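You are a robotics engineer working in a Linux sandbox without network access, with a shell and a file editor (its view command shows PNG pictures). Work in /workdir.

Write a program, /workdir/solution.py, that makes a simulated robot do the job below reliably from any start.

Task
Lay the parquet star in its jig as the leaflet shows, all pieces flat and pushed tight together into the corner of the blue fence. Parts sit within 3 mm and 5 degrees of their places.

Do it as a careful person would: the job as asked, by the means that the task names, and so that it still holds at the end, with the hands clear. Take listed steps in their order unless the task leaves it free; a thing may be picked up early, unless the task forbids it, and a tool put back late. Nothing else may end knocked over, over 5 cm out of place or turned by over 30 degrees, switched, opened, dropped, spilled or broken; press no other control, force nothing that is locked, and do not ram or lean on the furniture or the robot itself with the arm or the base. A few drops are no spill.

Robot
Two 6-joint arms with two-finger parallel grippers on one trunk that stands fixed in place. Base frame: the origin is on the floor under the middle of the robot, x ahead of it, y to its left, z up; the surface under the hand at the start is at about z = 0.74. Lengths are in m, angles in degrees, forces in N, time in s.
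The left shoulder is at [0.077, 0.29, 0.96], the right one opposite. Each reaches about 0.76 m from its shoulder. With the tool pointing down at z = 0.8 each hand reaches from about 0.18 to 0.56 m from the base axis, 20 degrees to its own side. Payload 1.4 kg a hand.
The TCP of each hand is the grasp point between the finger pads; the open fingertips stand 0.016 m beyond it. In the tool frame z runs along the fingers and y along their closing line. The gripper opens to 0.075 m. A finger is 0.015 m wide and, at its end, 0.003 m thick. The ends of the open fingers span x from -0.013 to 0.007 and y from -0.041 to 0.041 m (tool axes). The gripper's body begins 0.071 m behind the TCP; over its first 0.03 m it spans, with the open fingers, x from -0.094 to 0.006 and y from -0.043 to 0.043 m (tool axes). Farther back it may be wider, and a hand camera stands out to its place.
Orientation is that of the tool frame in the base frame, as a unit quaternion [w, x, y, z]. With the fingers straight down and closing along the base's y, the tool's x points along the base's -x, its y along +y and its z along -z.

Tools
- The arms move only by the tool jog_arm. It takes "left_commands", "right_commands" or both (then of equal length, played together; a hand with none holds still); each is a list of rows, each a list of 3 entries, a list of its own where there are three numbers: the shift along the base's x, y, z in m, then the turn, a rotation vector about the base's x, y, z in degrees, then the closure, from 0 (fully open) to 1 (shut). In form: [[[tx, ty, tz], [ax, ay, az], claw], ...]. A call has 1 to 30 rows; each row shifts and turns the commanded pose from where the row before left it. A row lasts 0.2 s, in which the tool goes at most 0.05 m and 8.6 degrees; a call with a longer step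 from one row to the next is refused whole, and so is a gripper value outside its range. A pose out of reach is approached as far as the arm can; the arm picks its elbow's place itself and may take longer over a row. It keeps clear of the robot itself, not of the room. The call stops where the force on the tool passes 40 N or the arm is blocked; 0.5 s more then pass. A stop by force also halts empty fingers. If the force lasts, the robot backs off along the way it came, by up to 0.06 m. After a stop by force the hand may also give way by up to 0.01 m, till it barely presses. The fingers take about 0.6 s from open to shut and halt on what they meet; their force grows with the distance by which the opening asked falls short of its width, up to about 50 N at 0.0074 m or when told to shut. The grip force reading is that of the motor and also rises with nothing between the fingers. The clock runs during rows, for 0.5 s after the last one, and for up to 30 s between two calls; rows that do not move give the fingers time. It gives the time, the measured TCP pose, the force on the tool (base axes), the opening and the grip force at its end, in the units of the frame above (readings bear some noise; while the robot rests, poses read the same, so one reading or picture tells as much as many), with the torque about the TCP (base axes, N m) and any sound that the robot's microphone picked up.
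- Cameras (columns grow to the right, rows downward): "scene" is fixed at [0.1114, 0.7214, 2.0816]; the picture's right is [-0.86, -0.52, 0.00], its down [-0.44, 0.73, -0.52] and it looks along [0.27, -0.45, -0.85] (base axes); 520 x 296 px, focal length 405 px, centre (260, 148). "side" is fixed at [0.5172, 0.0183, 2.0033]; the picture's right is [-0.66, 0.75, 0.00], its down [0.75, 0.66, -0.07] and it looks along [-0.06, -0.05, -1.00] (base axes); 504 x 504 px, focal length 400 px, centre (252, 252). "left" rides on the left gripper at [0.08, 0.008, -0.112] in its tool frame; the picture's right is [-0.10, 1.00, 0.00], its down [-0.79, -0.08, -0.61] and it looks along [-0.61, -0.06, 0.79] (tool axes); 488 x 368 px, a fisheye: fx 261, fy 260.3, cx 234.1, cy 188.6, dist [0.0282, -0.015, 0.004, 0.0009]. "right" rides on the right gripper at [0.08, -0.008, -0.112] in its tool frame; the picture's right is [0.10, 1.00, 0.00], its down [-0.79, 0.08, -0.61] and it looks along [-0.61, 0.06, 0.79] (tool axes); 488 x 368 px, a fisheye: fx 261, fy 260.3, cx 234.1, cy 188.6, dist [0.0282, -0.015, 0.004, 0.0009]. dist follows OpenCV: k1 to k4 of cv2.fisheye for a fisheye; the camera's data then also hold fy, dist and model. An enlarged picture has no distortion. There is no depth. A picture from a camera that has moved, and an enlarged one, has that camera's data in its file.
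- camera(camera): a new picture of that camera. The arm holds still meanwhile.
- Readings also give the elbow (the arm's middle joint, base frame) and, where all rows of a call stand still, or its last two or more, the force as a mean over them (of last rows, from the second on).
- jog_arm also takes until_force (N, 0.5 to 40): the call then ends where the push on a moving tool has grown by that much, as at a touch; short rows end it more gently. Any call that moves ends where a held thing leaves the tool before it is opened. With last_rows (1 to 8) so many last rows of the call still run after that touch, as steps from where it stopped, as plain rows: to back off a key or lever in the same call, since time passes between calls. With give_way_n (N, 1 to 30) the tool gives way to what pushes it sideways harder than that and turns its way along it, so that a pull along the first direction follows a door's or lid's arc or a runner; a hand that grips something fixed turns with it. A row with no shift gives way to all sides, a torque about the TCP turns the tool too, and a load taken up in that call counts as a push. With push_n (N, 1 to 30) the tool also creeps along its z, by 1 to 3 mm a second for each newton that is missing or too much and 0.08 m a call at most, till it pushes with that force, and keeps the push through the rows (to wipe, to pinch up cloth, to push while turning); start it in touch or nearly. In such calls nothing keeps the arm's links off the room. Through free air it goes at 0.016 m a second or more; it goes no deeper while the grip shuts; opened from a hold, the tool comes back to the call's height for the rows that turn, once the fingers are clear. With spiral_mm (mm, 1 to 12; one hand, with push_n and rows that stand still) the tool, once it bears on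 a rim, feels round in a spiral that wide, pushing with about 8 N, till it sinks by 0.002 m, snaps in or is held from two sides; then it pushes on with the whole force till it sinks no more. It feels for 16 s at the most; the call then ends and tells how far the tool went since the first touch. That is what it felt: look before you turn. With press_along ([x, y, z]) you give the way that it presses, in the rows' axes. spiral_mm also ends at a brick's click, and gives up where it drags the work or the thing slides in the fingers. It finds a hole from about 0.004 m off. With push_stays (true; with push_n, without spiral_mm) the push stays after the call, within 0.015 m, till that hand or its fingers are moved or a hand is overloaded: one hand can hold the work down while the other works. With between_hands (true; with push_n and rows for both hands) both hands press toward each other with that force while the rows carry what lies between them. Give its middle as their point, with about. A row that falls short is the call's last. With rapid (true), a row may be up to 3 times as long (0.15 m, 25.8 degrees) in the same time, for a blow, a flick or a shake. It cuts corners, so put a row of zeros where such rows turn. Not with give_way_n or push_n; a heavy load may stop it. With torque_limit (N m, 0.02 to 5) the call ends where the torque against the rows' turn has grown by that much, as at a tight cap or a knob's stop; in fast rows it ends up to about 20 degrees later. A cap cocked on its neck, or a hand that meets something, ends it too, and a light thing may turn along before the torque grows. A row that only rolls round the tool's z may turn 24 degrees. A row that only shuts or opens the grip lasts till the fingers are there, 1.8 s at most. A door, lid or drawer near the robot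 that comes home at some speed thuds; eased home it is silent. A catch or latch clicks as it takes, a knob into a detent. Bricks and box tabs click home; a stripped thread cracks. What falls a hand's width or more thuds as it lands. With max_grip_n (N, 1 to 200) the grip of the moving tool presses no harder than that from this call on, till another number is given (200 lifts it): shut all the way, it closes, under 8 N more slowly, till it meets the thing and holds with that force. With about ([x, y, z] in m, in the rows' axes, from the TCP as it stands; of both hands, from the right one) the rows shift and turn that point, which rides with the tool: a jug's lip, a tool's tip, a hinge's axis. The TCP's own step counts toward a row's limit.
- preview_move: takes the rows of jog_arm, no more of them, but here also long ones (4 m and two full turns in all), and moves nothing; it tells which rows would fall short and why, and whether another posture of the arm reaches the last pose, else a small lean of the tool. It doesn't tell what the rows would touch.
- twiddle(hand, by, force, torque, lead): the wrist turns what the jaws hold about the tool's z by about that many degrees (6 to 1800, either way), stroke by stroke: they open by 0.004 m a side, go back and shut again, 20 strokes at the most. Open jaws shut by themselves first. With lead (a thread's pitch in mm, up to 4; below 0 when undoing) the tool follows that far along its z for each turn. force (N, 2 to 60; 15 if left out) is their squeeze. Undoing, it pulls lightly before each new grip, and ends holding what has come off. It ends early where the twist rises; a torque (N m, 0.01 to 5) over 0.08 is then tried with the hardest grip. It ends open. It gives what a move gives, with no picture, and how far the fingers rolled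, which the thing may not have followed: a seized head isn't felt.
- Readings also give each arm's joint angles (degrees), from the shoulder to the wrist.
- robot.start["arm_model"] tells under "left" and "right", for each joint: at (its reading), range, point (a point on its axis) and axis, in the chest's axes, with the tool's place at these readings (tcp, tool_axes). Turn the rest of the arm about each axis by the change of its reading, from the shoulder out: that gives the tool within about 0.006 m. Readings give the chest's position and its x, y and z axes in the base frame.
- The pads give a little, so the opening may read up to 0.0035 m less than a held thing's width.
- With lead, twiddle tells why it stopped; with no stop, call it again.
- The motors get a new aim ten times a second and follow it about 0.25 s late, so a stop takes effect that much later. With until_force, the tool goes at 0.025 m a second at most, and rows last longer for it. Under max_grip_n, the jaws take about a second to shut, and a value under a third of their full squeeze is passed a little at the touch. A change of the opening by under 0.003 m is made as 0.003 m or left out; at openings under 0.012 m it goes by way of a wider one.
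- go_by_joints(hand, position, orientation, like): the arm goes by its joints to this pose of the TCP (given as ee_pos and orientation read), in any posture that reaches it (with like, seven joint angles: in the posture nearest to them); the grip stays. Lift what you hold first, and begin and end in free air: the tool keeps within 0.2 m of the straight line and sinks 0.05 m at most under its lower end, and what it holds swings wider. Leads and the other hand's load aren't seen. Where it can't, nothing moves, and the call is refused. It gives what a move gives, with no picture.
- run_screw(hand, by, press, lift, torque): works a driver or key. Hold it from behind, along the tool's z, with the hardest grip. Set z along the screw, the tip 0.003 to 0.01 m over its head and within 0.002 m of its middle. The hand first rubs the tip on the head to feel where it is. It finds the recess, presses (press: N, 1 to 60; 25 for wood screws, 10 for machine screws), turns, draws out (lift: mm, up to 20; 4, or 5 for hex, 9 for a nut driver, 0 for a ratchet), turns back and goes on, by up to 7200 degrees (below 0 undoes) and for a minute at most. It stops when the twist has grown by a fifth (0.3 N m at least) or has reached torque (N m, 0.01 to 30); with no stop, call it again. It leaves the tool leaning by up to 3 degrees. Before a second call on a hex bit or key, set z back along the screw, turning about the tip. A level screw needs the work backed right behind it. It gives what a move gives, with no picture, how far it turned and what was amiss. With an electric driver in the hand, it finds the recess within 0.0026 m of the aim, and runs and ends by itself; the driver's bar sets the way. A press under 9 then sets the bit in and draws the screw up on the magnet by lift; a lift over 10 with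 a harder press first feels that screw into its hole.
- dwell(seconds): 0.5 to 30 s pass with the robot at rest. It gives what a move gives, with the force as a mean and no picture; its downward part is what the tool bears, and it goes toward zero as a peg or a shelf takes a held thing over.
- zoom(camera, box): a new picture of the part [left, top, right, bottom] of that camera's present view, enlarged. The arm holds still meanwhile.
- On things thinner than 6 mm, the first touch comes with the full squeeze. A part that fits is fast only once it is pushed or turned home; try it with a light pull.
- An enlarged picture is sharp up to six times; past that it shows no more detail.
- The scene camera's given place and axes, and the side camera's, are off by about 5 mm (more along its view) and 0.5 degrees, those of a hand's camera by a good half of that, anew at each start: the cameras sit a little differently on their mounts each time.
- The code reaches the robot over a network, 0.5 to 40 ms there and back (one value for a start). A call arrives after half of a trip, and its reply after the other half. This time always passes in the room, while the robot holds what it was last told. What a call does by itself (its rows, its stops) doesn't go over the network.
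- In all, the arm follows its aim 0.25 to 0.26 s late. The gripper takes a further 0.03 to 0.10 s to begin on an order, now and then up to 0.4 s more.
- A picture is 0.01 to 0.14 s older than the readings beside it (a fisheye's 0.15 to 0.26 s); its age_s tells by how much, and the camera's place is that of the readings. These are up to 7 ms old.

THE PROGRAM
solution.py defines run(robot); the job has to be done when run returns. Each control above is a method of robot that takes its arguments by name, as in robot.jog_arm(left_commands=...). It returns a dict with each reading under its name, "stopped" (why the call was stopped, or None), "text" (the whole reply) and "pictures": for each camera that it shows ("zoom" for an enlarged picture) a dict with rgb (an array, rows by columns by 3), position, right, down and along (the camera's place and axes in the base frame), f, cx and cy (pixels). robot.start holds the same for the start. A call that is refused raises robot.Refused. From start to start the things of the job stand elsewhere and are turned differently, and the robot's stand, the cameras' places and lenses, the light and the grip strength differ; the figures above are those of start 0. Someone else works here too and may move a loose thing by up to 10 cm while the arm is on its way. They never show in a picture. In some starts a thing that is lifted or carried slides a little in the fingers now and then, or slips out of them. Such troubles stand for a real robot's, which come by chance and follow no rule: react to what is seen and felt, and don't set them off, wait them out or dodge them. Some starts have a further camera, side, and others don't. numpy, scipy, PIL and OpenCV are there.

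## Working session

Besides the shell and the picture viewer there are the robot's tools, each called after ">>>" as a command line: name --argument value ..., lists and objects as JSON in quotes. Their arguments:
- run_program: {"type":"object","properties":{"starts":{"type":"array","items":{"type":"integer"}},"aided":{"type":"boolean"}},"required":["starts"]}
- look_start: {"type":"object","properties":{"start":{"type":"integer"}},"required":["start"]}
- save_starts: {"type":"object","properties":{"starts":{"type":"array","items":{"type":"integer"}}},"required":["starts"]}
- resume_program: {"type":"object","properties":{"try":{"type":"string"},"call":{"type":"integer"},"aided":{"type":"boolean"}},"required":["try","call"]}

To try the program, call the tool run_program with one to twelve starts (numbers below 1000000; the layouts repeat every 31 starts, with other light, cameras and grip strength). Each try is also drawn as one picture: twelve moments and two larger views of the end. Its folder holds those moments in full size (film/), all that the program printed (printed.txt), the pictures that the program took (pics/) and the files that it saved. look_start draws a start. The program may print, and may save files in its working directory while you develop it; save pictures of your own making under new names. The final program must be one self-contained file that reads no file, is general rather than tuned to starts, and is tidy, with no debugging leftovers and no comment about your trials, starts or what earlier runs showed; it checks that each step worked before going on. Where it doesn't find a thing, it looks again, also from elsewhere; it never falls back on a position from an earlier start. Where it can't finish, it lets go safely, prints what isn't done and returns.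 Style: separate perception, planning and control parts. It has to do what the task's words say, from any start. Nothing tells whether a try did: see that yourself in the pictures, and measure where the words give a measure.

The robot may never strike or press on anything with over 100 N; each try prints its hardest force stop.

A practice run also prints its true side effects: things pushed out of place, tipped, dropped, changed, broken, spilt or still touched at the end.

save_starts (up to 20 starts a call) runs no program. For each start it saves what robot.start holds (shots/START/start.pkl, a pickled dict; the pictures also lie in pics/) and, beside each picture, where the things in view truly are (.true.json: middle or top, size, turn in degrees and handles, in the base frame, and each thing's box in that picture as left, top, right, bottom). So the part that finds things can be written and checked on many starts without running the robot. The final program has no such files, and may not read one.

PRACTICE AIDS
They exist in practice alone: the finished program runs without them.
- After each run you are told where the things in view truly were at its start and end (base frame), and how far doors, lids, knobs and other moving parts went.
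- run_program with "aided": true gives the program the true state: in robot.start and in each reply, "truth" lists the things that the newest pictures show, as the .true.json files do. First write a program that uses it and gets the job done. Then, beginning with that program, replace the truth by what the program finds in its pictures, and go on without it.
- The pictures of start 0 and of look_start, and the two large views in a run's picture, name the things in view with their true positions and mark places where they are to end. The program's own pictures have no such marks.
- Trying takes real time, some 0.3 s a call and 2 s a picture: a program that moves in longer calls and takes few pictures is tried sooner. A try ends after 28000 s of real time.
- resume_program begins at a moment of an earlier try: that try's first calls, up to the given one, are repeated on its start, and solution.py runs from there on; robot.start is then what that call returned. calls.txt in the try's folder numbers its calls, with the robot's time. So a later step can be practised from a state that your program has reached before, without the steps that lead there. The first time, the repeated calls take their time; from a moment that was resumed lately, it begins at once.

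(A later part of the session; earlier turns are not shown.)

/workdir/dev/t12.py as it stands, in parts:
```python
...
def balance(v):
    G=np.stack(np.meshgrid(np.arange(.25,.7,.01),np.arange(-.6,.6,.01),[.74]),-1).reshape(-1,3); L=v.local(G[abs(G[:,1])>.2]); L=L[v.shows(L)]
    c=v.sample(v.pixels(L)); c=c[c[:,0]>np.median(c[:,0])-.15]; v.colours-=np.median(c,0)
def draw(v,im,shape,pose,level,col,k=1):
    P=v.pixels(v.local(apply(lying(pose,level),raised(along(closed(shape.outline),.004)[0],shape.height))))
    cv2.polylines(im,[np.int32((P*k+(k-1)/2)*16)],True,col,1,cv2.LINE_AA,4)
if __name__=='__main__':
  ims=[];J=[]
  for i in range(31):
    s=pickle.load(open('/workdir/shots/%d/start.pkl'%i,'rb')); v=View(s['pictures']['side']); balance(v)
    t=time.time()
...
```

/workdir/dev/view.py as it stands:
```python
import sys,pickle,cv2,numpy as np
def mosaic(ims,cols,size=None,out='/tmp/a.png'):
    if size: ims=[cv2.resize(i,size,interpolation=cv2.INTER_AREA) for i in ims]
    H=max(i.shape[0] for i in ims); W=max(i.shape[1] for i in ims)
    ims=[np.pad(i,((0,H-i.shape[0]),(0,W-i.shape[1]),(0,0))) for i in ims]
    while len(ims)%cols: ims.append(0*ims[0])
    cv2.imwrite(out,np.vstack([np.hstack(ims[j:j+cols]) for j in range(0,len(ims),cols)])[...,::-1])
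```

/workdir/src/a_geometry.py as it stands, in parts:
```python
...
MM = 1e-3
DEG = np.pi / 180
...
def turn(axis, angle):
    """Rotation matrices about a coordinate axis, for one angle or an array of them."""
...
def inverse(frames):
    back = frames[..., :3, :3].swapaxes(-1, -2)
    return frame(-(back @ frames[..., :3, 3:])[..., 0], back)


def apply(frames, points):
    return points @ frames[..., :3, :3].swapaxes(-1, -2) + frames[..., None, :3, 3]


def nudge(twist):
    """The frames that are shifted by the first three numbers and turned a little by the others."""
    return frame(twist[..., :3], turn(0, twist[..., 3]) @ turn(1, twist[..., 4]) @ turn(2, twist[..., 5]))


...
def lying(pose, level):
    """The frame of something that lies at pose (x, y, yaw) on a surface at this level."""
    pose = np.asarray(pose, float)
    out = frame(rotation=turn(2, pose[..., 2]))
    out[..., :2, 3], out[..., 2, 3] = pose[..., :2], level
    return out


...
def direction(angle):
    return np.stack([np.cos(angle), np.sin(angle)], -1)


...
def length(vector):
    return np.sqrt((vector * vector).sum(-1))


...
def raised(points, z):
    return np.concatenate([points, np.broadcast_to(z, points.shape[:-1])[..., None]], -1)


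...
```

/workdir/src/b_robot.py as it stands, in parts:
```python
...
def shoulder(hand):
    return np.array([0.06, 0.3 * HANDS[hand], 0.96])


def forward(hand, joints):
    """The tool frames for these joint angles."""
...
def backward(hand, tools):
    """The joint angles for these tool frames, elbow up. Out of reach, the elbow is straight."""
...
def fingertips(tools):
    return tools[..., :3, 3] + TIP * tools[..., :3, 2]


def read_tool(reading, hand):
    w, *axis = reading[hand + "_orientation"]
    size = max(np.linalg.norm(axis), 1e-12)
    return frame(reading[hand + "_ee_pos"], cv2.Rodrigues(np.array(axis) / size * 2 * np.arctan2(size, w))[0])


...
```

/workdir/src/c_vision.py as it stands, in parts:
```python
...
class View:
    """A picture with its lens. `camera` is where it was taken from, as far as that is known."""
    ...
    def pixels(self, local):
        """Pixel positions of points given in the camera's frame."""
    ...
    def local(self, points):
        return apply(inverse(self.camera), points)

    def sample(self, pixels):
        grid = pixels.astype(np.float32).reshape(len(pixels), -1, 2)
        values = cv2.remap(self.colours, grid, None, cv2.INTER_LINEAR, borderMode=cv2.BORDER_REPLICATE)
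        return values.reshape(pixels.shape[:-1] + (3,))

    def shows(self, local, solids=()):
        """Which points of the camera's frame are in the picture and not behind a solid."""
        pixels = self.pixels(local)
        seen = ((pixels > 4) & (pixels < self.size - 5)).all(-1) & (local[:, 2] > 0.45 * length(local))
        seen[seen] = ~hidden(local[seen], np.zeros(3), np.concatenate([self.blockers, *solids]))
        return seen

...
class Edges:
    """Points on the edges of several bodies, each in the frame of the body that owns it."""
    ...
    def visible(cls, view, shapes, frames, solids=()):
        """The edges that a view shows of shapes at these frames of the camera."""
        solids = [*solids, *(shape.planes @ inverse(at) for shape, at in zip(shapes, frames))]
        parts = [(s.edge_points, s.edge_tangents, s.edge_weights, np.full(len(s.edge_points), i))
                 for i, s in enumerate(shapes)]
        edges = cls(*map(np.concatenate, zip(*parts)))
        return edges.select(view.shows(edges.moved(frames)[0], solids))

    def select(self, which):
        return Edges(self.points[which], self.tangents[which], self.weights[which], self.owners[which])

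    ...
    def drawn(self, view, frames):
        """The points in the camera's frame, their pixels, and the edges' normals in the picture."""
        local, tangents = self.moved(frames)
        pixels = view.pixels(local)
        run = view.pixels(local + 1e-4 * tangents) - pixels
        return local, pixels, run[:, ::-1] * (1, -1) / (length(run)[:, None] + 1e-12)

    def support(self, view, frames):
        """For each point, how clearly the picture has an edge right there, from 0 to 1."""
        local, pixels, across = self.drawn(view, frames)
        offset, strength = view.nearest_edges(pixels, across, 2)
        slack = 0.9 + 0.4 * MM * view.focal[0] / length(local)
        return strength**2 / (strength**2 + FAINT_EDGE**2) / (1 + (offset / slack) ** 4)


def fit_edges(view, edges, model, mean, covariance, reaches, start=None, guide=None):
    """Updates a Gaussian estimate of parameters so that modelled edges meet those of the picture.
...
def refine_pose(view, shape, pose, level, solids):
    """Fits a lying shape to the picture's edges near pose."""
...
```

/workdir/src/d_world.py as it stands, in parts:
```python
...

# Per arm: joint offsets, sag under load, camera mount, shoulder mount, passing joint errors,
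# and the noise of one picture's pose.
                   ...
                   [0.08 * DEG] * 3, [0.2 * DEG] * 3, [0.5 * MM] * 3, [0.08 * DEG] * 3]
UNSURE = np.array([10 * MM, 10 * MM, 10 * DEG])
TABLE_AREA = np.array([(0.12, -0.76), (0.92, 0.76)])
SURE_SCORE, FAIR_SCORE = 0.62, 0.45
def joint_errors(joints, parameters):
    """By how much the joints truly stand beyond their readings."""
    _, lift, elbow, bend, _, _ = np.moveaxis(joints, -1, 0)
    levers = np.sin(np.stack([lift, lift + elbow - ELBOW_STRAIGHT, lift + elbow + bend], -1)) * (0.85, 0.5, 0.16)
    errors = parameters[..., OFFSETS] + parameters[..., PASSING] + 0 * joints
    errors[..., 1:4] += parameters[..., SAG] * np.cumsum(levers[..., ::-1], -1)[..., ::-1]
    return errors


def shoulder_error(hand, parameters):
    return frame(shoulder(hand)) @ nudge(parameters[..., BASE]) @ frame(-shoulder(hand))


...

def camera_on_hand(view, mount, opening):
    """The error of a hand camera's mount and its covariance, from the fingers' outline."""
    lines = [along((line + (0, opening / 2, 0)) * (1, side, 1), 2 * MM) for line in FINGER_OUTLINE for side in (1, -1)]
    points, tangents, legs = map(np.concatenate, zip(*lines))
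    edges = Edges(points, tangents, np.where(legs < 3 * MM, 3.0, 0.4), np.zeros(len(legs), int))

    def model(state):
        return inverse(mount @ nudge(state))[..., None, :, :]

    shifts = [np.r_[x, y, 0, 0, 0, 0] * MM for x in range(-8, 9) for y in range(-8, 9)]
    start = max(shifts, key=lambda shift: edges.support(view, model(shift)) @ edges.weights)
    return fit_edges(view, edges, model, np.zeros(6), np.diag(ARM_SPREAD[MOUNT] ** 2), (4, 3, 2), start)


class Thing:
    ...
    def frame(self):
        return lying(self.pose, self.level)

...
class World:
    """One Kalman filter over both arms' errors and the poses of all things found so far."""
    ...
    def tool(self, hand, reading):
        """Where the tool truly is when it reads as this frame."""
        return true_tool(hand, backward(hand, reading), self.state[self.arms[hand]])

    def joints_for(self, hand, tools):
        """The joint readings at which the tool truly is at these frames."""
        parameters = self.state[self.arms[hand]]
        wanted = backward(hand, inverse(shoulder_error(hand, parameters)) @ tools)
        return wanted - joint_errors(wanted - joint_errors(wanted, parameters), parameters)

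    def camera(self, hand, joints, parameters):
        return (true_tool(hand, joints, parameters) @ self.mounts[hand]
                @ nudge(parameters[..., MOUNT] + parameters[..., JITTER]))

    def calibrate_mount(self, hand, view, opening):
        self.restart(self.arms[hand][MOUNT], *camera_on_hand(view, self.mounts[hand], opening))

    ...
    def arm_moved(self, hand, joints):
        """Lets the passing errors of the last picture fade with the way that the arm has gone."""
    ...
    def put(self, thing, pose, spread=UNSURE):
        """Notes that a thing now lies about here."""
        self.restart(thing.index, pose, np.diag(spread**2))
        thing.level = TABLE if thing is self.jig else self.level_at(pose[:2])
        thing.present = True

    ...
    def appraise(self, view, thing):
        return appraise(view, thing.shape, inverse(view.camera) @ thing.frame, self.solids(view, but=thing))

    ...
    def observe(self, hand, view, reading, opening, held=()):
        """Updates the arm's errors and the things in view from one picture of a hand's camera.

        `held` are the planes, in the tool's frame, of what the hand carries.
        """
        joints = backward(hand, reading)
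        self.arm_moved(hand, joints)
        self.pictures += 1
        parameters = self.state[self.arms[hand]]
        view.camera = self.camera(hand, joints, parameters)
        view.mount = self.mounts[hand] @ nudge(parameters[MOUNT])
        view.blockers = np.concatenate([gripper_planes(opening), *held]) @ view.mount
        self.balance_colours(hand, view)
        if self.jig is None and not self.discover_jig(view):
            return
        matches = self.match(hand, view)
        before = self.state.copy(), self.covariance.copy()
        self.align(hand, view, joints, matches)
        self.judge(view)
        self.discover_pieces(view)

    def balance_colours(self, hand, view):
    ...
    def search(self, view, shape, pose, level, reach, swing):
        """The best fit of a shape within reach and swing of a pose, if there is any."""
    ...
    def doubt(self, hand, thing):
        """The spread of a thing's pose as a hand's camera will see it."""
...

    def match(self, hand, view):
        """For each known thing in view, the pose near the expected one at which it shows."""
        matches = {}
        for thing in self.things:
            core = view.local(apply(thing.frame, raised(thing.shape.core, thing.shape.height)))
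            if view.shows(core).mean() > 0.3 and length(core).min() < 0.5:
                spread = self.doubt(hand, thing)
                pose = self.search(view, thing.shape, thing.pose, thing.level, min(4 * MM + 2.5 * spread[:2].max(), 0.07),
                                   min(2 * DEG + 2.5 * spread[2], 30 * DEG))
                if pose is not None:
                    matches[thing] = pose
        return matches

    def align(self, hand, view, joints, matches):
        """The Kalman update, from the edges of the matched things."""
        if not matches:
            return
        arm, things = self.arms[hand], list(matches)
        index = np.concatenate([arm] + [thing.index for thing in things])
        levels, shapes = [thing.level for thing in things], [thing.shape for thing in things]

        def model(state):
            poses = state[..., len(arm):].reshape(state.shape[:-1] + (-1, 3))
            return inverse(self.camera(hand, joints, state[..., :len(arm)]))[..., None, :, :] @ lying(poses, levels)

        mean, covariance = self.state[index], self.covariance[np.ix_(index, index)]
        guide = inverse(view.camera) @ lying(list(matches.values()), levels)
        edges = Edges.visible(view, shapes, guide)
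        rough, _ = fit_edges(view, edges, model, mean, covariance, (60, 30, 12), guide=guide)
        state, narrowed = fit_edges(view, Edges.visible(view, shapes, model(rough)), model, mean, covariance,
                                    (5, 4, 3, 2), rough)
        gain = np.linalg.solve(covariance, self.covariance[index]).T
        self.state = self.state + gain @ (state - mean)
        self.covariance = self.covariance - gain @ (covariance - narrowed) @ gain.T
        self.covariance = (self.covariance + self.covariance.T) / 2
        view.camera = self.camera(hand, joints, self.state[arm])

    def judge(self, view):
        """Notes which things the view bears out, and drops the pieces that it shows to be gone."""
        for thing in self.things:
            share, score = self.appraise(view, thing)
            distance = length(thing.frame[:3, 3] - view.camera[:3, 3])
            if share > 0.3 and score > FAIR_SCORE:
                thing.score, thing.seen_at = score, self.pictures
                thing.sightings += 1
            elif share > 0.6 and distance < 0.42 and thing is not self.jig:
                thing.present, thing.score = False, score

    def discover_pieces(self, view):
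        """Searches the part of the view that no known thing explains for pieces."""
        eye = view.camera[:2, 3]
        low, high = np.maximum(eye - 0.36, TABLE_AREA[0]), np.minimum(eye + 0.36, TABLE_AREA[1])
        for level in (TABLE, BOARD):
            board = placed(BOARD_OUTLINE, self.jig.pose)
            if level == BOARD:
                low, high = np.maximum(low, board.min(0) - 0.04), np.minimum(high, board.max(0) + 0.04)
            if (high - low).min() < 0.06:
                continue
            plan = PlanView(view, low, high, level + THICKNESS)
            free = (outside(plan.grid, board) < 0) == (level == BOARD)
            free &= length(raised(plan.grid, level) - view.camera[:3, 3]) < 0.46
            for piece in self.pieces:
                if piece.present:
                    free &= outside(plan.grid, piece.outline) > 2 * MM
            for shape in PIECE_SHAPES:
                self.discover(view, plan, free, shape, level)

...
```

```bash
cd /workdir/dev; cat > t20.py <<'EOF'
import sys; sys.path[:0]=['/workdir/src','/workdir/dev']
from d_world import *
import pickle
from scipy.optimize import least_squares
np.set_printoptions(suppress=True,linewidth=200,precision=2)
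U=np.r_[[1e3]*3,[1/DEG]*3]
G=dict(off=[2.5*DEG]*6,sag=[.05]*3,mount=[.0007]*3+[.004]*3,base=[.01]*3+[.01]*3,len=[.005]*3,gain=[.02]*6,ecc=[.01]*12,tilt=[.01]*6,shift=[.004]*3,mz=[.005],sag5=[.05]*3,tool=[.005]*3+[.02]*3)
def chain(h,Q,k):
    s=HANDS[h]; q=Q+k['off']+k['gain']*(Q-Q.mean(0))+k['ecc'][:6]*np.sin(Q)+k['ecc'][6:]*np.cos(Q)
    lev=np.sin(np.stack([Q[:,1],Q[:,1]+Q[:,2]-ELBOW_STRAIGHT,Q[:,1:4].sum(1)],-1))*(0.85,0.5,0.16)
    q[:,1:4]+=k['sag']*np.cumsum(lev[:,::-1],-1)[:,::-1]
    g=forward(h,Q)[:,2,:3]  # up in tool axes
    q[:,4]+=k['sag5'][0]*.16*(-s)*(np.sin(Q[:,4]-np.pi/2)*np.cos(Q[:,1:4].sum(1))); q[:,5]+=k['sag5'][1]*.1*g[:,1]
    R=lambda a,t:frame(rotation=turn(a,t)); t=k['tilt']; sh=k['shift']
    T=frame(shoulder(h))@nudge(k['base'])@R(2,-s*q[:,0])@frame((.02,sh[0],0))@R(0,t[0])@R(1,q[:,1])@frame((0,0,UPPER_ARM+k['len'][0]))@R(0,t[1])@R(2,t[2])@R(1,q[:,2]-ELBOW_STRAIGHT)@frame((0,0,FOREARM+k['len'][1]))@R(0,t[3])@R(2,t[4])@R(1,q[:,3]+ELBOW_STRAIGHT)@frame((sh[1],sh[2],WRIST+k['len'][2]))@R(2,t[5])@R(0,s*(np.pi/2-q[:,4]))@R(2,-s*q[:,5])@frame(WRIST_TO_TCP+[0,0,k['mz'][0]])@nudge(k['tool'])
    return T
D={(d,h):[o for o in pickle.load(open('/tmp/cal_%s.pkl'%d,'rb')) if o['h']==h and o['sup']>.6 and o['tag']=='survey' and o['n']>280] for d in sys.argv[1:] for h in HANDS}
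base=['off','sag','mount','base']
for use in([],['mz'],['tool'],['len'],['gain'],['ecc'],['tilt'],['shift'],['sag5'],['mz','len'],['mz','gain'],['mz','gain','len'],['mz','gain','len','tilt','sag5'],list(G)[4:]):
  use=base+use; res=[]; ks=[]
  for (d,h),O in D.items():
    Q=np.array([o['q'] for o in O]); m=O[0]['m']; sg=np.concatenate([G[u] for u in use]); Tm=np.array([o['tool']@m for o in O])
    def K(z):
        k={n:np.zeros(len(v)) for n,v in G.items()}; k.update(zip(use,np.split(z*sg,np.cumsum([len(G[u]) for u in use])[:-1]))); return k
    def err(z):
        k=K(z); X=inverse(chain(h,Q,k)@m@nudge(k['mount']))@Tm; return X[:,[0,1,2,2,0,1],[3,3,3,1,2,0]]
    Wt=np.array([np.linalg.cholesky(np.linalg.inv(4*o['cov']+np.diag([.0005]*3+[.001]*3)**2)).T for o in O])
    r=least_squares(lambda z:np.r_[np.einsum('nij,nj->ni',Wt,err(z)).ravel(),z],np.zeros(len(sg)),loss='soft_l1'); res.append(round(r.cost)); ks.append(K(r.x)); e=(err(r.x)*U).std(0)
  print(use[4:],res,e)
  if len(use)<8:
    for u in use[4:]: print('      ',u,[(k[u]*1e3).round(0).astype(int).tolist() for k in ks])
print([len(O) for O in D.values()])
EOF
python t20.py 014_start3 014_start5 | cut -c1-260
```

```text
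[] [39, 71, 91, 102] [1.39 1.49 1.12 0.27 0.21 0.15]
['mz'] [37, 67, 87, 96] [1.44 1.55 1.08 0.27 0.2  0.15]
       mz [[-5], [-5], [-6], [-6]]
['tool'] [35, 66, 84, 95] [1.44 1.52 1.08 0.27 0.2  0.15]
       tool [[2, 0, -5, 1, -2, -1], [1, -1, -4, 1, 0, -4], [2, 1, -5, 3, -1, -6], [1, 0, -6, -1, -1, 1]]
['len'] [38, 70, 89, 98] [1.37 1.28 1.07 0.25 0.2  0.14]
       len [[0, -1, -3], [-1, 0, -1], [1, -1, -2], [0, -2, -4]]
['gain'] [34, 67, 78, 84] [1.31 1.34 1.05 0.25 0.19 0.14]
       gain [[-4, 3, -1, -2, -10, -2], [-1, 4, -1, 1, -14, 0], [-7, 3, 3, -4, -14, -3], [-6, 12, 0, -4, -16, 0]]
['ecc'] [34, 66, 77, 83] [1.33 1.35 1.   0.25 0.2  0.13]
       ecc [[-4, 4, -1, -2, 2, -3, -1, 5, 1, 0, 9, -1], [-1, 3, -4, 5, -3, 0, -3, 4, 2, 4, 14, -1], [-8, 4, -3, -2, -1, -3, 4, 3, -3, 4, 12, -2], [-6, 11, -3, 3, -1, 0, -3, 6, 0, 8, 16, -1]]
['tilt'] [39, 64, 87, 95] [1.34 1.51 1.16 0.27 0.21 0.13]
       tilt [[0, 1, 0, 1, 0, -1], [-1, -2, -1, -1, 4, 3], [2, 3, -2, 1, 0, -1], [-2, -2, -2, 0, 1, 3]]
['shift'] [38, 71, 85, 97] [1.28 1.39 1.08 0.27 0.2  0.14]
       shift [[1, 1, 1], [0, 1, 0], [2, 3, 2], [-1, 3, -1]]
['sag5'] [38, 68, 89, 97] [1.4  1.51 1.14 0.26 0.2  0.15]
       sag5 [[-36, 58, 0], [79, -22, 0], [-51, 27, 0], [84, -21, 0]]
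['mz', 'len'] [35, 65, 85, 92] [1.45 1.33 1.03 0.25 0.2  0.14]
       mz [[-6], [-7], [-7], [-6]]
       len [[-1, -1, 0], [-1, -1, 2], [0, -2, 1], [0, -2, 0]]
['mz', 'gain'] [32, 65, 75, 81] [1.34 1.34 1.   0.25 0.19 0.13]
       mz [[-4], [-4], [-5], [-4]]
       gain [[-4, -1, -2, -3, -5, -2], [-1, 3, -2, -1, -11, -1], [-7, 1, 3, -4, -8, -3], [-6, 10, 0, -5, -12, 0]]
['mz', 'gain', 'len'] [32, 63, 75, 79] [1.32 1.26 1.   0.24 0.18 0.13]
       mz [[-5], [-5], [-6], [-3]]
       gain [[-3, 1, 3, 1, -4, -2], [0, 3, 6, 4, -8, -1], [-6, 1, 6, -2, -6, -3], [-5, 12, 7, 0, -13, 0]]
       len [[-1, -1, -1], [-2, -1, 1], [-1, -1, 1], [-2, -1, -1]]
['mz', 'gain', 'len', 'tilt', 'sag5'] [29, 54, 69, 67] [1.22 1.19 0.96 0.22 0.2  0.11]
['len', 'gain', 'ecc', 'tilt', 'shift', 'mz', 'sag5', 'tool'] [28, 53, 65, 62] [1.2  1.15 0.86 0.21 0.19 0.1 ]
[21, 27, 26, 31]
```

```bash
cd /workdir/src; python - <<'EOF'
s=open('d_world.py').read()
a=s.index('# Per arm:'); b=s.index('UNSURE =')
s=s[:a]+'''# Per arm: joint offsets and gains, sag under load, the tool's length, camera mount, shoulder
# mount, passing joint errors, and the noise of one picture's pose.
OFFSETS, GAINS, SAG, STRETCH, MOUNT, BASE, PASSING, JITTER = (
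    slice(a, b) for a, b in itertools.pairwise((0, 6, 12, 15, 16, 22, 28, 34, 40)))
ARM_SPREAD = np.r_[[2 * DEG] * 6, [0.01] * 6, 0.02, 0.02, 0.06, 5 * MM, [3 * MM] * 3, [0.3 * DEG] * 3,
                   [8 * MM] * 3, [0.3 * DEG] * 3, [0.15 * DEG] * 3, [0.3 * DEG] * 3, [0.5 * MM] * 3, [0.1 * DEG] * 3]
USUAL_JOINTS = np.array([0, 20, 90, 60, 90, 0]) * DEG
'''+s[b:]
s=s.replace("errors = parameters[..., OFFSETS] + parameters[..., PASSING] + 0 * joints","errors = parameters[..., OFFSETS] + parameters[..., PASSING] + parameters[..., GAINS] * (joints - USUAL_JOINTS)")
a=s.index('def shoulder_error'); b=s.index('def camera_on_hand')
s=s[:a]+'''def mountings(hand, parameters):
    """The errors of an arm's frames at its two ends."""
    return (frame(shoulder(hand)) @ nudge(parameters[..., BASE]) @ frame(-shoulder(hand)),
            frame(parameters[..., STRETCH] * (0, 0, 1)))


def true_tool(hand, joints, parameters):
    base, end = mountings(hand, parameters)
    return base @ forward(hand, joints + joint_errors(joints, parameters)) @ end


'''+s[b:]
s=s.replace('''        wanted = backward(hand, inverse(shoulder_error(hand, parameters)) @ tools)
''','''        base, end = mountings(hand, parameters)
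        wanted = backward(hand, inverse(base) @ tools @ inverse(end))
''')
s=s.replace('''        matches = self.match(hand, view)
        before = self.state.copy(), self.covariance.copy()
        self.align(hand, view, joints, matches)
        self.judge(view)
        self.discover_pieces(view)
''','''        before = self.state.copy(), self.covariance.copy(), view.camera
        for widen in (0, 10):
            jitter = self.arms[hand][JITTER]
            self.covariance[jitter, jitter] += (widen * ARM_SPREAD[JITTER]) ** 2
            self.align(hand, view, joints, self.match(hand, view))
            verdicts = {thing: self.appraise(view, thing) for thing in self.nearby(view)}
            scores = [score for share, score in verdicts.values() if share > 0.3]
            if not scores or np.percentile(scores, 70) > FAIR_SCORE + 0.05:
                break
            self.state, self.covariance, view.camera = (part.copy() for part in before)
        self.judge(view, verdicts if not widen or self.state is not None and view.camera is not before[2] else {})
        self.discover_pieces(view)
''')
s=s.replace('''            self.state, self.covariance, view.camera = (part.copy() for part in before)
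        self.judge(view, verdicts if not widen or self.state is not None and view.camera is not before[2] else {})
''','''            self.state, self.covariance, view.camera = (part.copy() for part in before)
        self.judge(view, verdicts)
''')
a=s.index('    def match('); b=s.index('    def align(')
s=s[:a]+'''    def nearby(self, view):
        """The things that are near enough to a view's camera, and in its picture, to be measured."""
        cores = {thing: view.local(apply(thing.frame, raised(thing.shape.core, thing.shape.height))) for thing in self.things}
        return [thing for thing, core in cores.items() if length(core).min() < 0.48 and view.shows(core).mean() > 0.25]

    def match(self, hand, view):
        """For each known thing in view, the pose near the expected one at which it shows."""
        matches = {}
        for thing in self.nearby(view):
            spread = self.doubt(hand, thing)
            pose = self.search(view, thing.shape, thing.pose, thing.level, min(4 * MM + 3 * spread[:2].max(), 0.08),
                               min(2 * DEG + 2.5 * spread[2], 30 * DEG))
            if pose is not None:
                matches[thing] = pose
        return matches

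'''+s[b:]
a=s.index('    def judge('); b=s.index('    def discover_pieces(')
s=s[:a]+'''    def judge(self, view, verdicts):
        """Notes which things the view bears out, follows those that have shifted, drops those gone."""
        for thing, (share, score) in verdicts.items():
            if thing is not self.jig and share > 0.5 and score < max(SURE_SCORE, thing.score - 0.15):
                score = self.follow(view, thing, score)
            if share > 0.3 and score > FAIR_SCORE:
                thing.score, thing.seen_at = score, self.pictures
                thing.sightings += 1
            elif share > 0.6 and length(thing.frame[:3, 3] - view.camera[:3, 3]) < 0.4 and thing is not self.jig:
                thing.present, thing.score = False, score

    def follow(self, view, piece, score):
        """Moves a piece to a pose close by that fits the view clearly better; gives its score."""
        pose = self.search(view, piece.shape, piece.pose, piece.level, 16 * MM, 20 * DEG)
        if pose is not None:
            solids = self.solids(view, but=piece)
            pose = refine_pose(view, piece.shape, pose, piece.level, solids)
            share, better = appraise(view, piece.shape, inverse(view.camera) @ lying(pose, piece.level), solids)
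            if share > 0.4 and better > max(score + 0.1, FAIR_SCORE + 0.05):
                self.put(piece, pose, UNSURE / 4)
                return better
        return score

'''+s[b:]
open('d_world.py','w').write(s)
s=open('a_geometry.py').read()
open('a_geometry.py','w').write(s)
EOF
cat > /workdir/dev/t15.py <<'EOF'
import sys; sys.path[:0]=['/workdir/src','/workdir/dev']
from d_world import *
from t12 import draw
from view import mosaic
import pickle,json,time
np.set_printoptions(suppress=True,linewidth=200,precision=1)
d=sys.argv[1]; i=int(d.split('start')[1])%31
L=[l for l in pickle.load(open('/workdir/runs/%s/log.pkl'%d,'rb')) if l['tag']=='survey']
W=World(pickle.load(open('/workdir/runs/%s/start.pkl'%d,'rb'))); ims=[]; tips=[]; t0=time.time()
L=L[2:8]+L[:2]+L[8:]
for n,l in enumerate(L):
    h=l['cam']; v=View(l['pic']); t=time.time(); w=l['read'][h+'_gripper_width']; T=read_tool(l['read'],h)
    if n<2: W.calibrate_mount(h,v,w)
    W.arm_moved(h,backward(h,T)); a=fingertips(W.tool(h,T))
    W.observe(h,v,T,w); b=fingertips(v.camera@inverse(v.mount)); tips.append((b-a)*1e3)
    sc=[p.score for p in W.things if p.seen_at==W.pictures]
    if n<14 or len(sc)<2 or abs(tips[-1]).max()>4: print(n,h[0],round(time.time()-t,2),tips[-1],len(W.pieces),' '.join('%s%.2f'%(p.shape.name[0],p.score) for p in W.things if p.seen_at==W.pictures),'| lost',' '.join('%s%.2f'%(p.shape.name[0],p.score) for p in W.pieces if not p.present))
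    im=l['pic']['rgb'].copy()
    for p in W.things: draw(v,im,p.shape,p.pose,p.level,(0,255,0) if p.seen_at==W.pictures else (255,0,255))
    ims.append(im)
pickle.dump(ims,open('/tmp/ims.pkl','wb')); print('tip rms',np.array(tips[14:]).std(0),'time/pic',(time.time()-t0)/len(L))
J,P=pickle.load(open('/workdir/dev/layouts.pkl','rb'))[i]
print(len(W.pieces),((W.jig.pose-J)*[1e3,1e3,1/DEG]),[((min((q.pose for q in W.pieces),key=lambda r:length(r[:2]-p[:2]))-p)[:2]*1e3).round(0).astype(int).tolist() for n,p in P[:16]])
EOF
cd /workdir/dev; python t15.py 014_start3; python t15.py 014_start5 | tail -12
```

```text
0 l 0.85 [ 0. -0.  0.] 5 j0.46 m0.87 w0.76 o0.81 o0.80 a0.64 | lost 
1 r 0.54 [-14.   -7.8   8.1] 5 m0.77 w0.79 o0.74 | lost 
2 l 0.42 [-9.5 -1.6  0.3] 8 j0.52 m0.89 w0.62 o0.90 o0.77 m0.90 w0.79 c0.90 | lost 
3 r 0.41 [ 8.9  8.2 -1.1] 14 m0.85 w0.90 o0.75 m0.76 m0.86 w0.89 w0.84 o0.84 o0.79 a0.69 | lost 
4 l 0.36 [-0.4  0.6  0. ] 14 j0.47 m0.82 w0.80 o0.72 o0.78 a0.69 | lost 
5 r 0.39 [ 0.7  1.9 -3.8] 14 j0.50 w0.74 o0.50 m0.85 o0.83 | lost a0.30
6 l 0.31 [-4.3 -2.4  7.3] 14 j0.49 m0.83 w0.78 o0.76 m0.84 w0.87 c0.62 | lost a0.30
7 r 0.26 [ 9.5  3.8 -1.3] 15 m0.88 w0.91 o0.79 o0.95 m0.91 | lost a0.30
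8 l 0.34 [ 1.7 -3.1  0.2] 16 j0.51 m0.82 w0.73 o0.93 o0.78 m0.91 w0.81 c0.85 a0.91 c0.74 | lost 
9 r 0.39 [ 2.5  4.5 -2.6] 17 j0.52 w0.74 m0.68 w0.73 w0.77 o0.67 o0.96 m0.86 c0.83 | lost 
10 l 0.35 [-0.1 -1.2  0.7] 17 j0.64 m0.96 o0.80 o0.91 a0.69 a0.87 | lost 
11 r 0.39 [ 0.7  0.3 -2.9] 19 j0.61 o0.88 o0.74 c0.68 c0.90 a0.63 | lost 
12 l 0.35 [-0.7 -1.1 -1. ] 19 o0.63 a0.84 a0.75 | lost 
13 r 0.38 [-3.5 -0.8 -0.3] 19 j0.53 a0.79 | lost 
26 l 0.28 [ 0.8 -1.7  0.6] 20 a0.84 | lost 
52 l 0.2 [-0.7 -1.  -0.7] 20 c0.64 | lost 
tip rms [1.2 0.9 0.8] time/pic 0.2921561041185933
20 [-2.4  3.   0.3] [[-6, 0], [-3, 2], [-6, 2], [-2, 4], [-1, 2], [-3, 3], [0, 1], [-9, 2], [-6, 2], [-11, 3], [-5, 4], [-2, 3], [-2, 2], [-1, 3], [-7, 3], [-10, 4]]
4 l 0.31 [-0.6  0.7 -1.6] 13 j0.62 m0.77 o0.80 o0.81 a0.85 m0.94 | lost 
5 r 0.35 [ 1.  -2.7 -0.6] 13 j0.57 o0.80 w0.85 o0.88 o0.88 a0.82 | lost 
6 l 0.2 [0.4 3.4 5.2] 13 w0.58 o0.72 m0.86 w0.76 | lost 
7 r 0.23 [-2.7  6.3  1.6] 14 m0.90 w0.69 o0.79 w0.65 m0.83 | lost 
8 l 0.31 [ 2.  -2.8 -1.2] 15 j0.50 m0.80 w0.63 o0.68 o0.72 a0.85 m0.82 w0.60 c0.71 | lost 
9 r 0.28 [1.2 1.6 0.6] 16 m0.90 w0.82 o0.90 o0.85 a0.85 w0.61 m0.92 c0.86 | lost 
10 l 0.34 [ 0.9 -3.1  0.3] 16 j0.52 m0.84 w0.68 o0.63 a0.83 m0.84 c0.79 | lost 
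11 r 0.39 [-1.   2.7  2.4] 17 j0.52 m0.64 w0.75 o0.82 o0.89 a0.84 c0.71 c0.77 | lost 
12 l 0.34 [ 0.  -2.4  0.9] 19 j0.57 o0.76 a0.83 c0.70 a0.87 | lost 
13 r 0.39 [-1.5  0.5  0.3] 20 j0.48 o0.65 o0.93 a0.82 c0.86 a0.79 | lost 
tip rms [1.1 1.1 0.8] time/pic 0.28902201883254514
20 [-3.7  0.8 -0.9] [[0, 5], [-10, 7], [0, 4], [-6, 6], [-11, 4], [2, 8], [-9, 5], [2, 5], [1, 3], [5, 10], [2, 3], [-7, 4], [-11, 3], [-8, 1], [-2, 6], [7, 4]]
```

```bash
cd /workdir/dev; cat > t21.py <<'EOF'
import sys; sys.path[:0]=['/workdir/src','/workdir/dev']
from d_world import *
from view import mosaic
import pickle
np.set_printoptions(suppress=True,linewidth=200,precision=2)
for d in ['014_start3','014_start5']:
  L=[l for l in pickle.load(open('/workdir/runs/%s/log.pkl'%d,'rb')) if l['tag']=='survey']
  W=World(pickle.load(open('/workdir/runs/%s/start.pkl'%d,'rb'))); L=L[2:8]+L[:2]+L[8:]; V=[]
  for n,l in enumerate(L+L[:14]):
    h=l['cam']; v=View(l['pic']); T=read_tool(l['read'],h)
    if n<2: W.calibrate_mount(h,v,.075)
    W.observe(h,v,T,.075)
    if n>14: V.append((l['pic'],v.camera,v.blockers,W.white[h],W.jig.pose.copy()))
  pickle.dump(V,open('/tmp/views_%s.pkl'%d,'wb'))
EOF
python t21.py; cat > t22.py <<'EOF'
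import sys; sys.path[:0]=['/workdir/src','/workdir/dev']
from d_world import *
from view import mosaic
import pickle
np.set_printoptions(suppress=True,linewidth=200,precision=2)
ims=[];C=[]
for d in ['014_start3','014_start5']:
  for pic,cam,bl,wh,J in pickle.load(open('/tmp/views_%s.pkl'%d,'rb')):
    v=View(pic); v.camera=cam; v.blockers=bl; v.colours=v.colours-wh; F=inverse(cam)@lying(J,TABLE); core=apply(F,raised(JIG.core,JIG.height)); ok=v.shows(core)&(length(core)<.36)
    if ok.mean()<.55: continue
    C.append(np.median(v.sample(v.pixels(core[ok])),0)); E=Edges.visible(v,[JIG],[F]); s=E.support(v,[F]); im=cv2.resize(pic['rgb'],None,fx=2,fy=2,interpolation=cv2.INTER_CUBIC)
    for u,k in zip(E.drawn(v,[F])[1],s): cv2.circle(im,tuple(np.int32(u*2+1)),1,(int(255*(1-k)),int(255*k),0),-1)
    ims.append(im[:600])
print(np.array(C)); mosaic(ims[-4:],2)
EOF
python t22.py
```

```text
[]Traceback (most recent call last):
  File "/workdir/dev/t22.py", line 14, in <module>
    print(np.array(C)); mosaic(ims[-4:],2)
                        ~~~~~~^^^^^^^^^^^^
  File "/workdir/dev/view.py", line 4, in mosaic
    H=max(i.shape[0] for i in ims); W=max(i.shape[1] for i in ims)
ValueError: max() iterable argument is empty
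```

View /tmp/a.png

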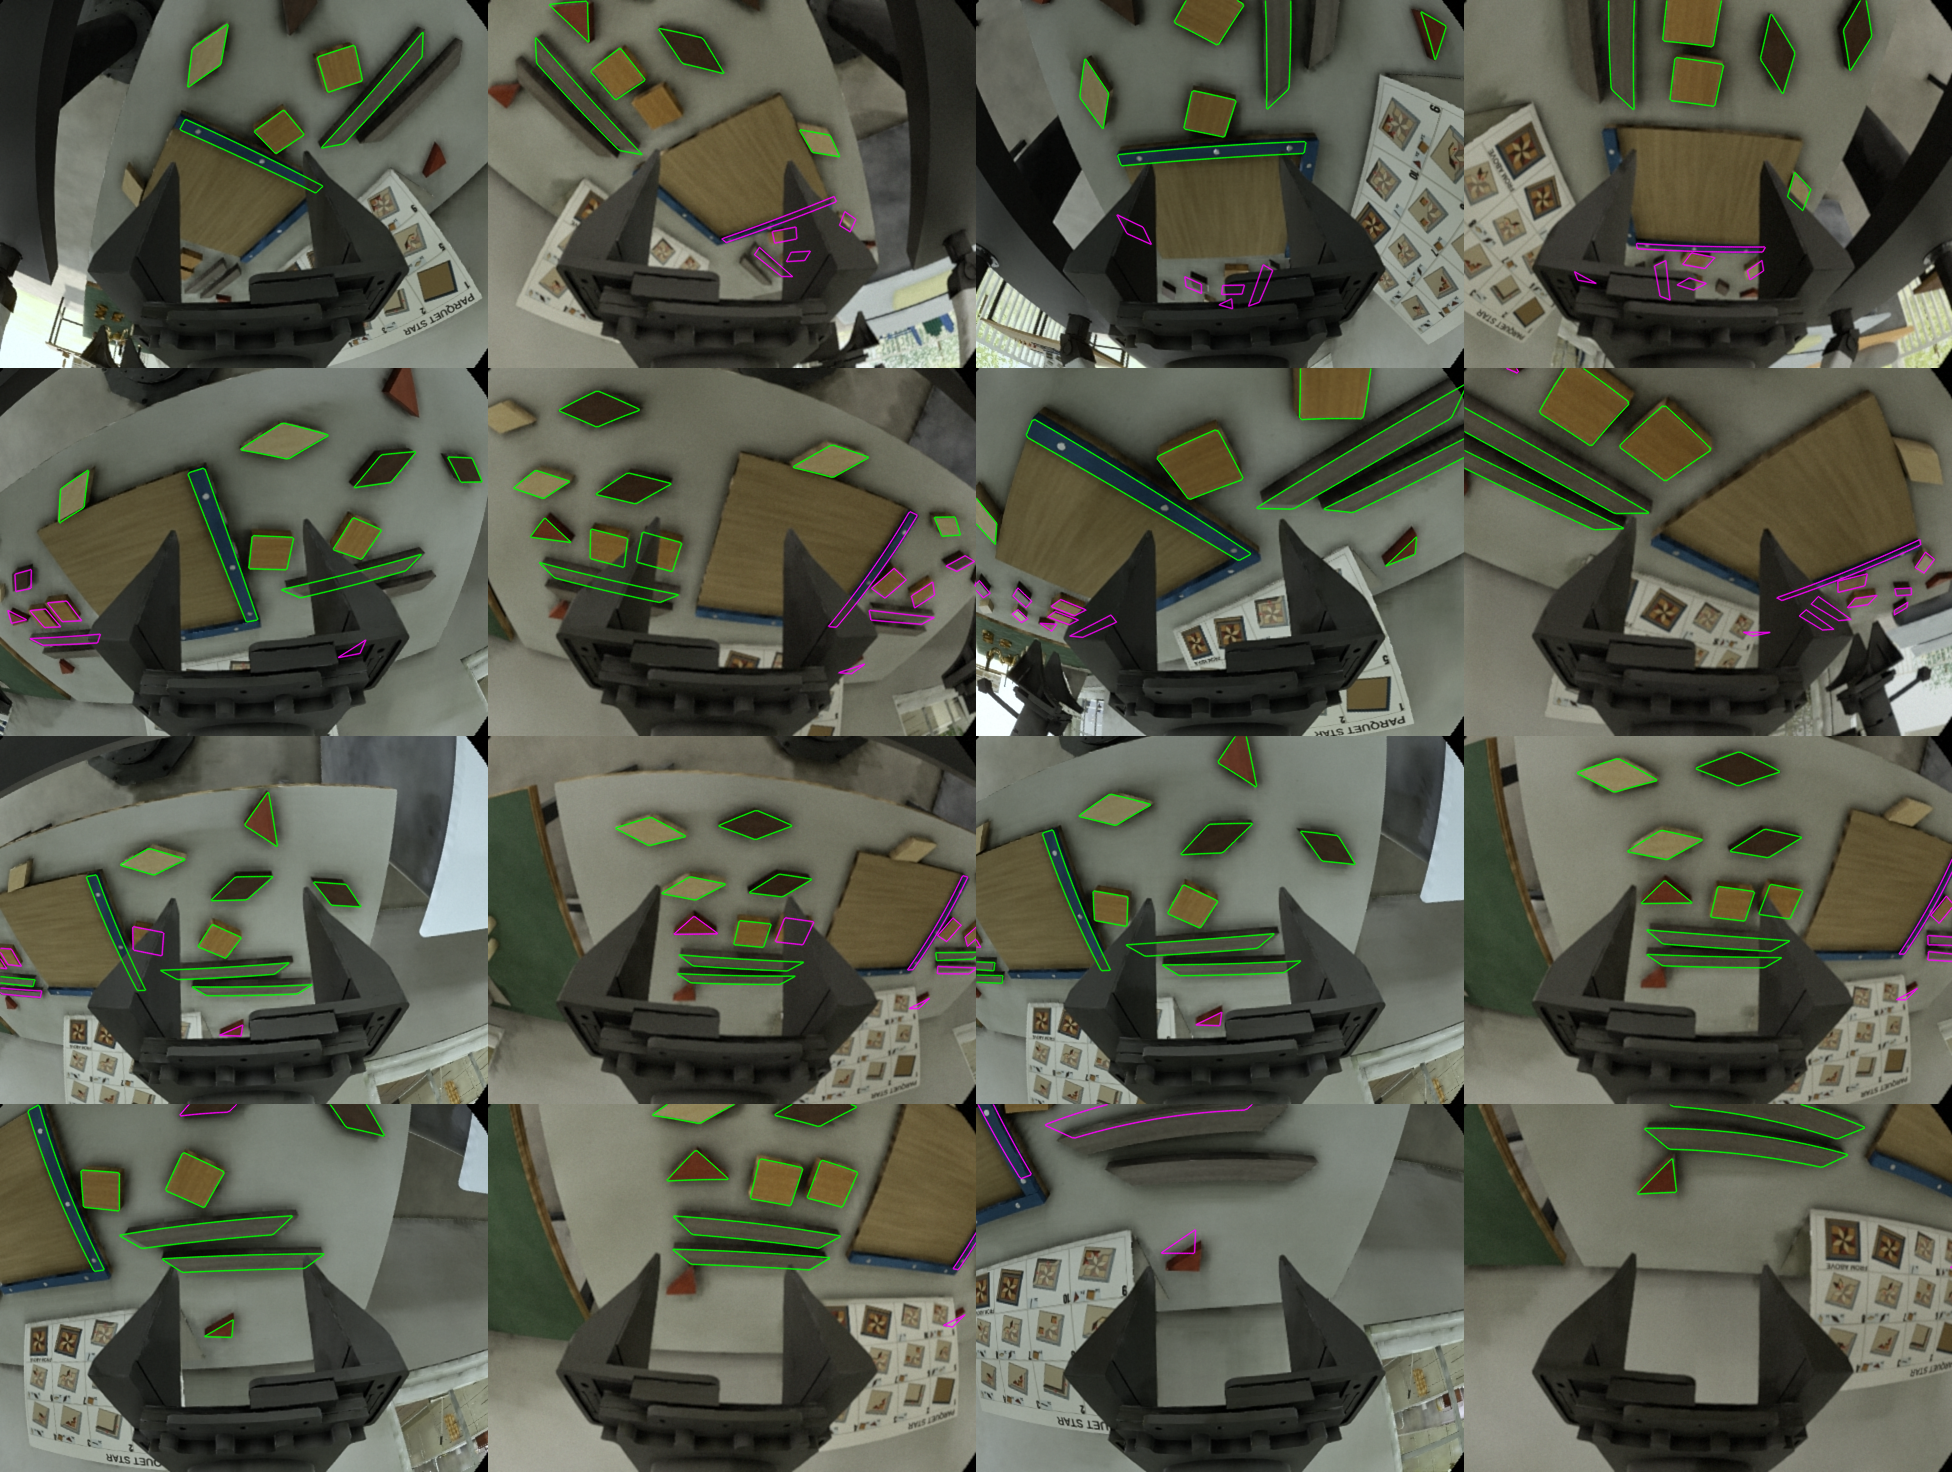

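```bash
cd /workdir/dev; sed -i 's/length(core)<.36/length(core)<.5/; s/ok.mean()<.55/ok.mean()<.5/; s/ims\[-4:\]/ims[:2]+ims[-2:]/; s/im\[:600\]/im[100:600]/' t22.py; python t22.py | tr '\n' ' '
```

```text
[[-0.93 -0.77 -0.96]  [-0.76 -0.79 -0.94]  [-0.97 -0.84 -0.96]  [-0.78 -0.82 -0.95]  [-0.9  -0.81 -0.94]  [-0.76 -0.77 -0.94]  [-0.86 -0.84 -0.96]  [-1.07 -0.81 -0.99]  [-0.77 -0.78 -0.96]  [-0.9  -0.8  -0.92]  [-0.83 -0.77 -0.93]  [-0.91 -0.82 -1.01]  [-0.9  -0.84 -0.99]  [-0.91 -0.79 -0.98]  [-0.81 -0.79 -0.97]  [-0.82 -0.78 -0.99]] 
```

View /tmp/a.png

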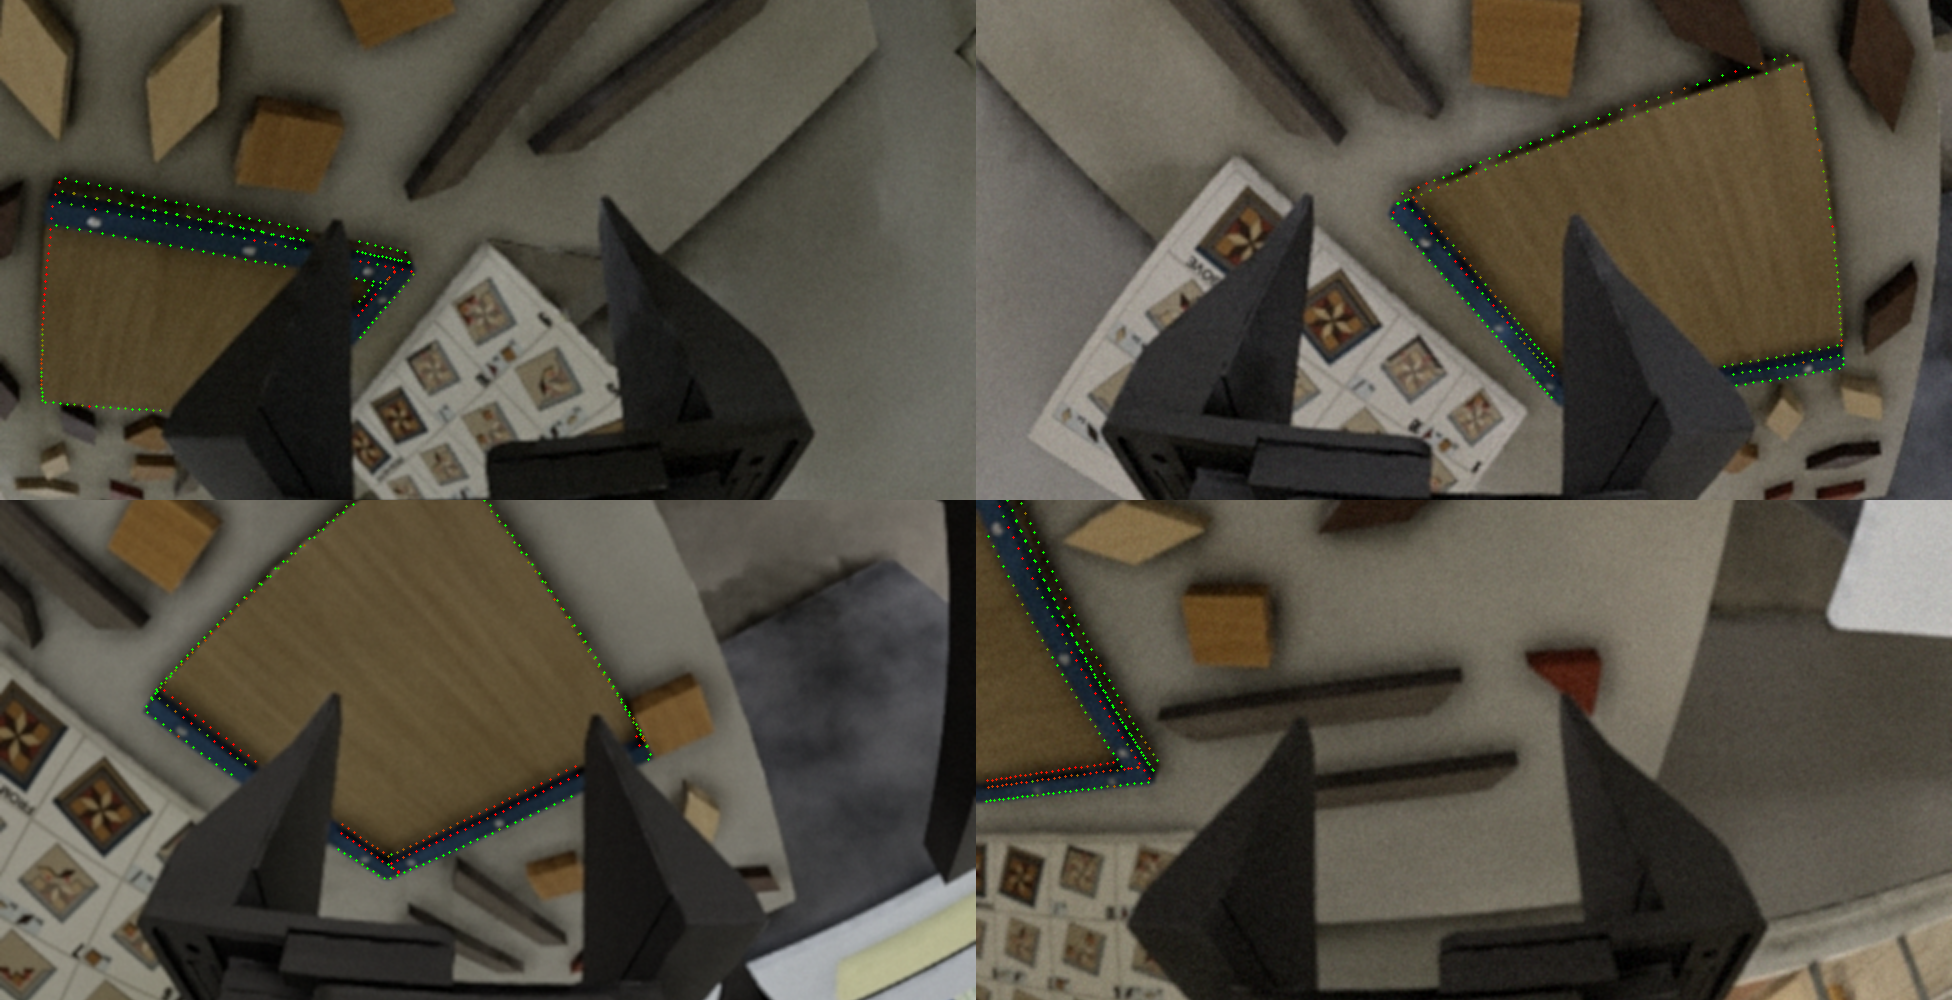

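```bash
cd /workdir/dev; cat > t23.py <<'EOF'
from t12 import *
from scipy.optimize import least_squares
LAY=pickle.load(open('layouts.pkl','rb')); SH={s.name:s for s in PIECE_SHAPES}
def views(i):
    s=pickle.load(open('/workdir/shots/%d/start.pkl'%i,'rb')); J,P=LAY[i]; P=P[:16]; out=[]
    for cam in('side','scene'):
        v=View(s['pictures'][cam]); balance(v); v.rgb=s['pictures'][cam]['rgb']
        W=np.array([lying(p,TABLE) for _,p in P]); C0=v.camera; model=lambda x:inverse(C0@nudge(x))[...,None,:,:]@W
        E=Edges.visible(v,[SH[q] for q,_ in P],model(np.zeros(6))); E2=E.select(np.arange(len(E.points))%6==0)
        best=max(((E2.support(v,model(np.r_[0,0,0,a,b,0])).sum(),a,b) for a in np.arange(-.025,.026,.003) for b in np.arange(-.025,.026,.003)))
        x,_=fit_edges(v,E,model,np.zeros(6),np.diag([.01]*3+[.015]*3)**2,(3,2,2),start=np.r_[0,0,0,best[1],best[2],0]); v.camera=C0@nudge(x); out.append(v)
    return J,out
def rect(k):
    x,y,yaw,tilt,w,h,z=k; u=np.r_[-np.sin(yaw),np.cos(yaw),0]*w/2; up=np.r_[np.cos(tilt)*direction(yaw),np.sin(tilt)]*h; c=np.r_[x,y,z]
    return np.array([c+u,c-u,c-u+up,c+u+up,c+u])
t=(np.arange(24)[:,None]+.5)/24
def pts(k): r=rect(k); return np.vstack([a+t*(b-a) for a,b in zip(r,r[1:])]),np.repeat(np.diff(r,axis=0),24,0)
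def score(V,k,d=2.):
    P,T=pts(k); s=0
    for v in V:
        u=v.pixels(v.local(P)); n=(v.pixels(v.local(P+1e-3*T))-u)[:,::-1]*(1,-1); n/=length(n)[:,None]; n*=np.sign(((u.mean(0)-u)*n).sum(1))[:,None]
        s+=np.tanh((v.sample(u+d*n)[:,0]-v.sample(u-d*n)[:,0])/.3).mean()
    return s/len(V)
if __name__=='__main__':
  from scipy.optimize import differential_evolution as de
  ims=[]
  for i in(0,1,2,3,4,6,10,15):
    J,V=views(i)
    r=de(lambda k:-score(V,k),[(J[0]+.06,J[0]+.14),(J[1]-.2,J[1]-.03),(-.25,.25),(.6,1.25),(.34,.46),(.22,.34),(.74,.77)],popsize=12,maxiter=120,seed=0,tol=1e-3,polish=False)
    from scipy.optimize import minimize
    r=minimize(lambda k:-score(V,k,1.),r.x,method='Nelder-Mead',options=dict(initial_simplex=r.x+np.vstack([np.zeros(7),np.eye(7)*.004]))); k=r.x
    print(i,round(-r.fun,2),((k[:2]-J[:2])*1e3).round(0),(k[2:4]/DEG).round(1),(k[4:]*1e3).round(0))
EOF
time python t23.py
```

```text
0 0.74 [ 106. -109.] [-6.9 59.6] [420. 299. 748.]
1 0.81 [ 118. -111.] [-4.6 60.1] [421. 302. 743.]
2 0.82 [118. -95.] [ 4. 60.] [421. 303. 744.]
3 0.73 [ 102. -152.] [ 5.7 61.1] [422. 306. 741.]
4 0.83 [ 116. -140.] [ 1.3 59.5] [419. 299. 748.]
6 0.83 [  98. -149.] [ 2.6 59.3] [422. 297. 748.]
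10 0.84 [ 91. -62.] [ 0.4 60.2] [422. 305. 742.]
15 0.52 [117. -97.] [ 9.3 61.1] [343. 277. 764.]
real	0m15.673s
user	0m15.486s
sys	0m0.100s
```

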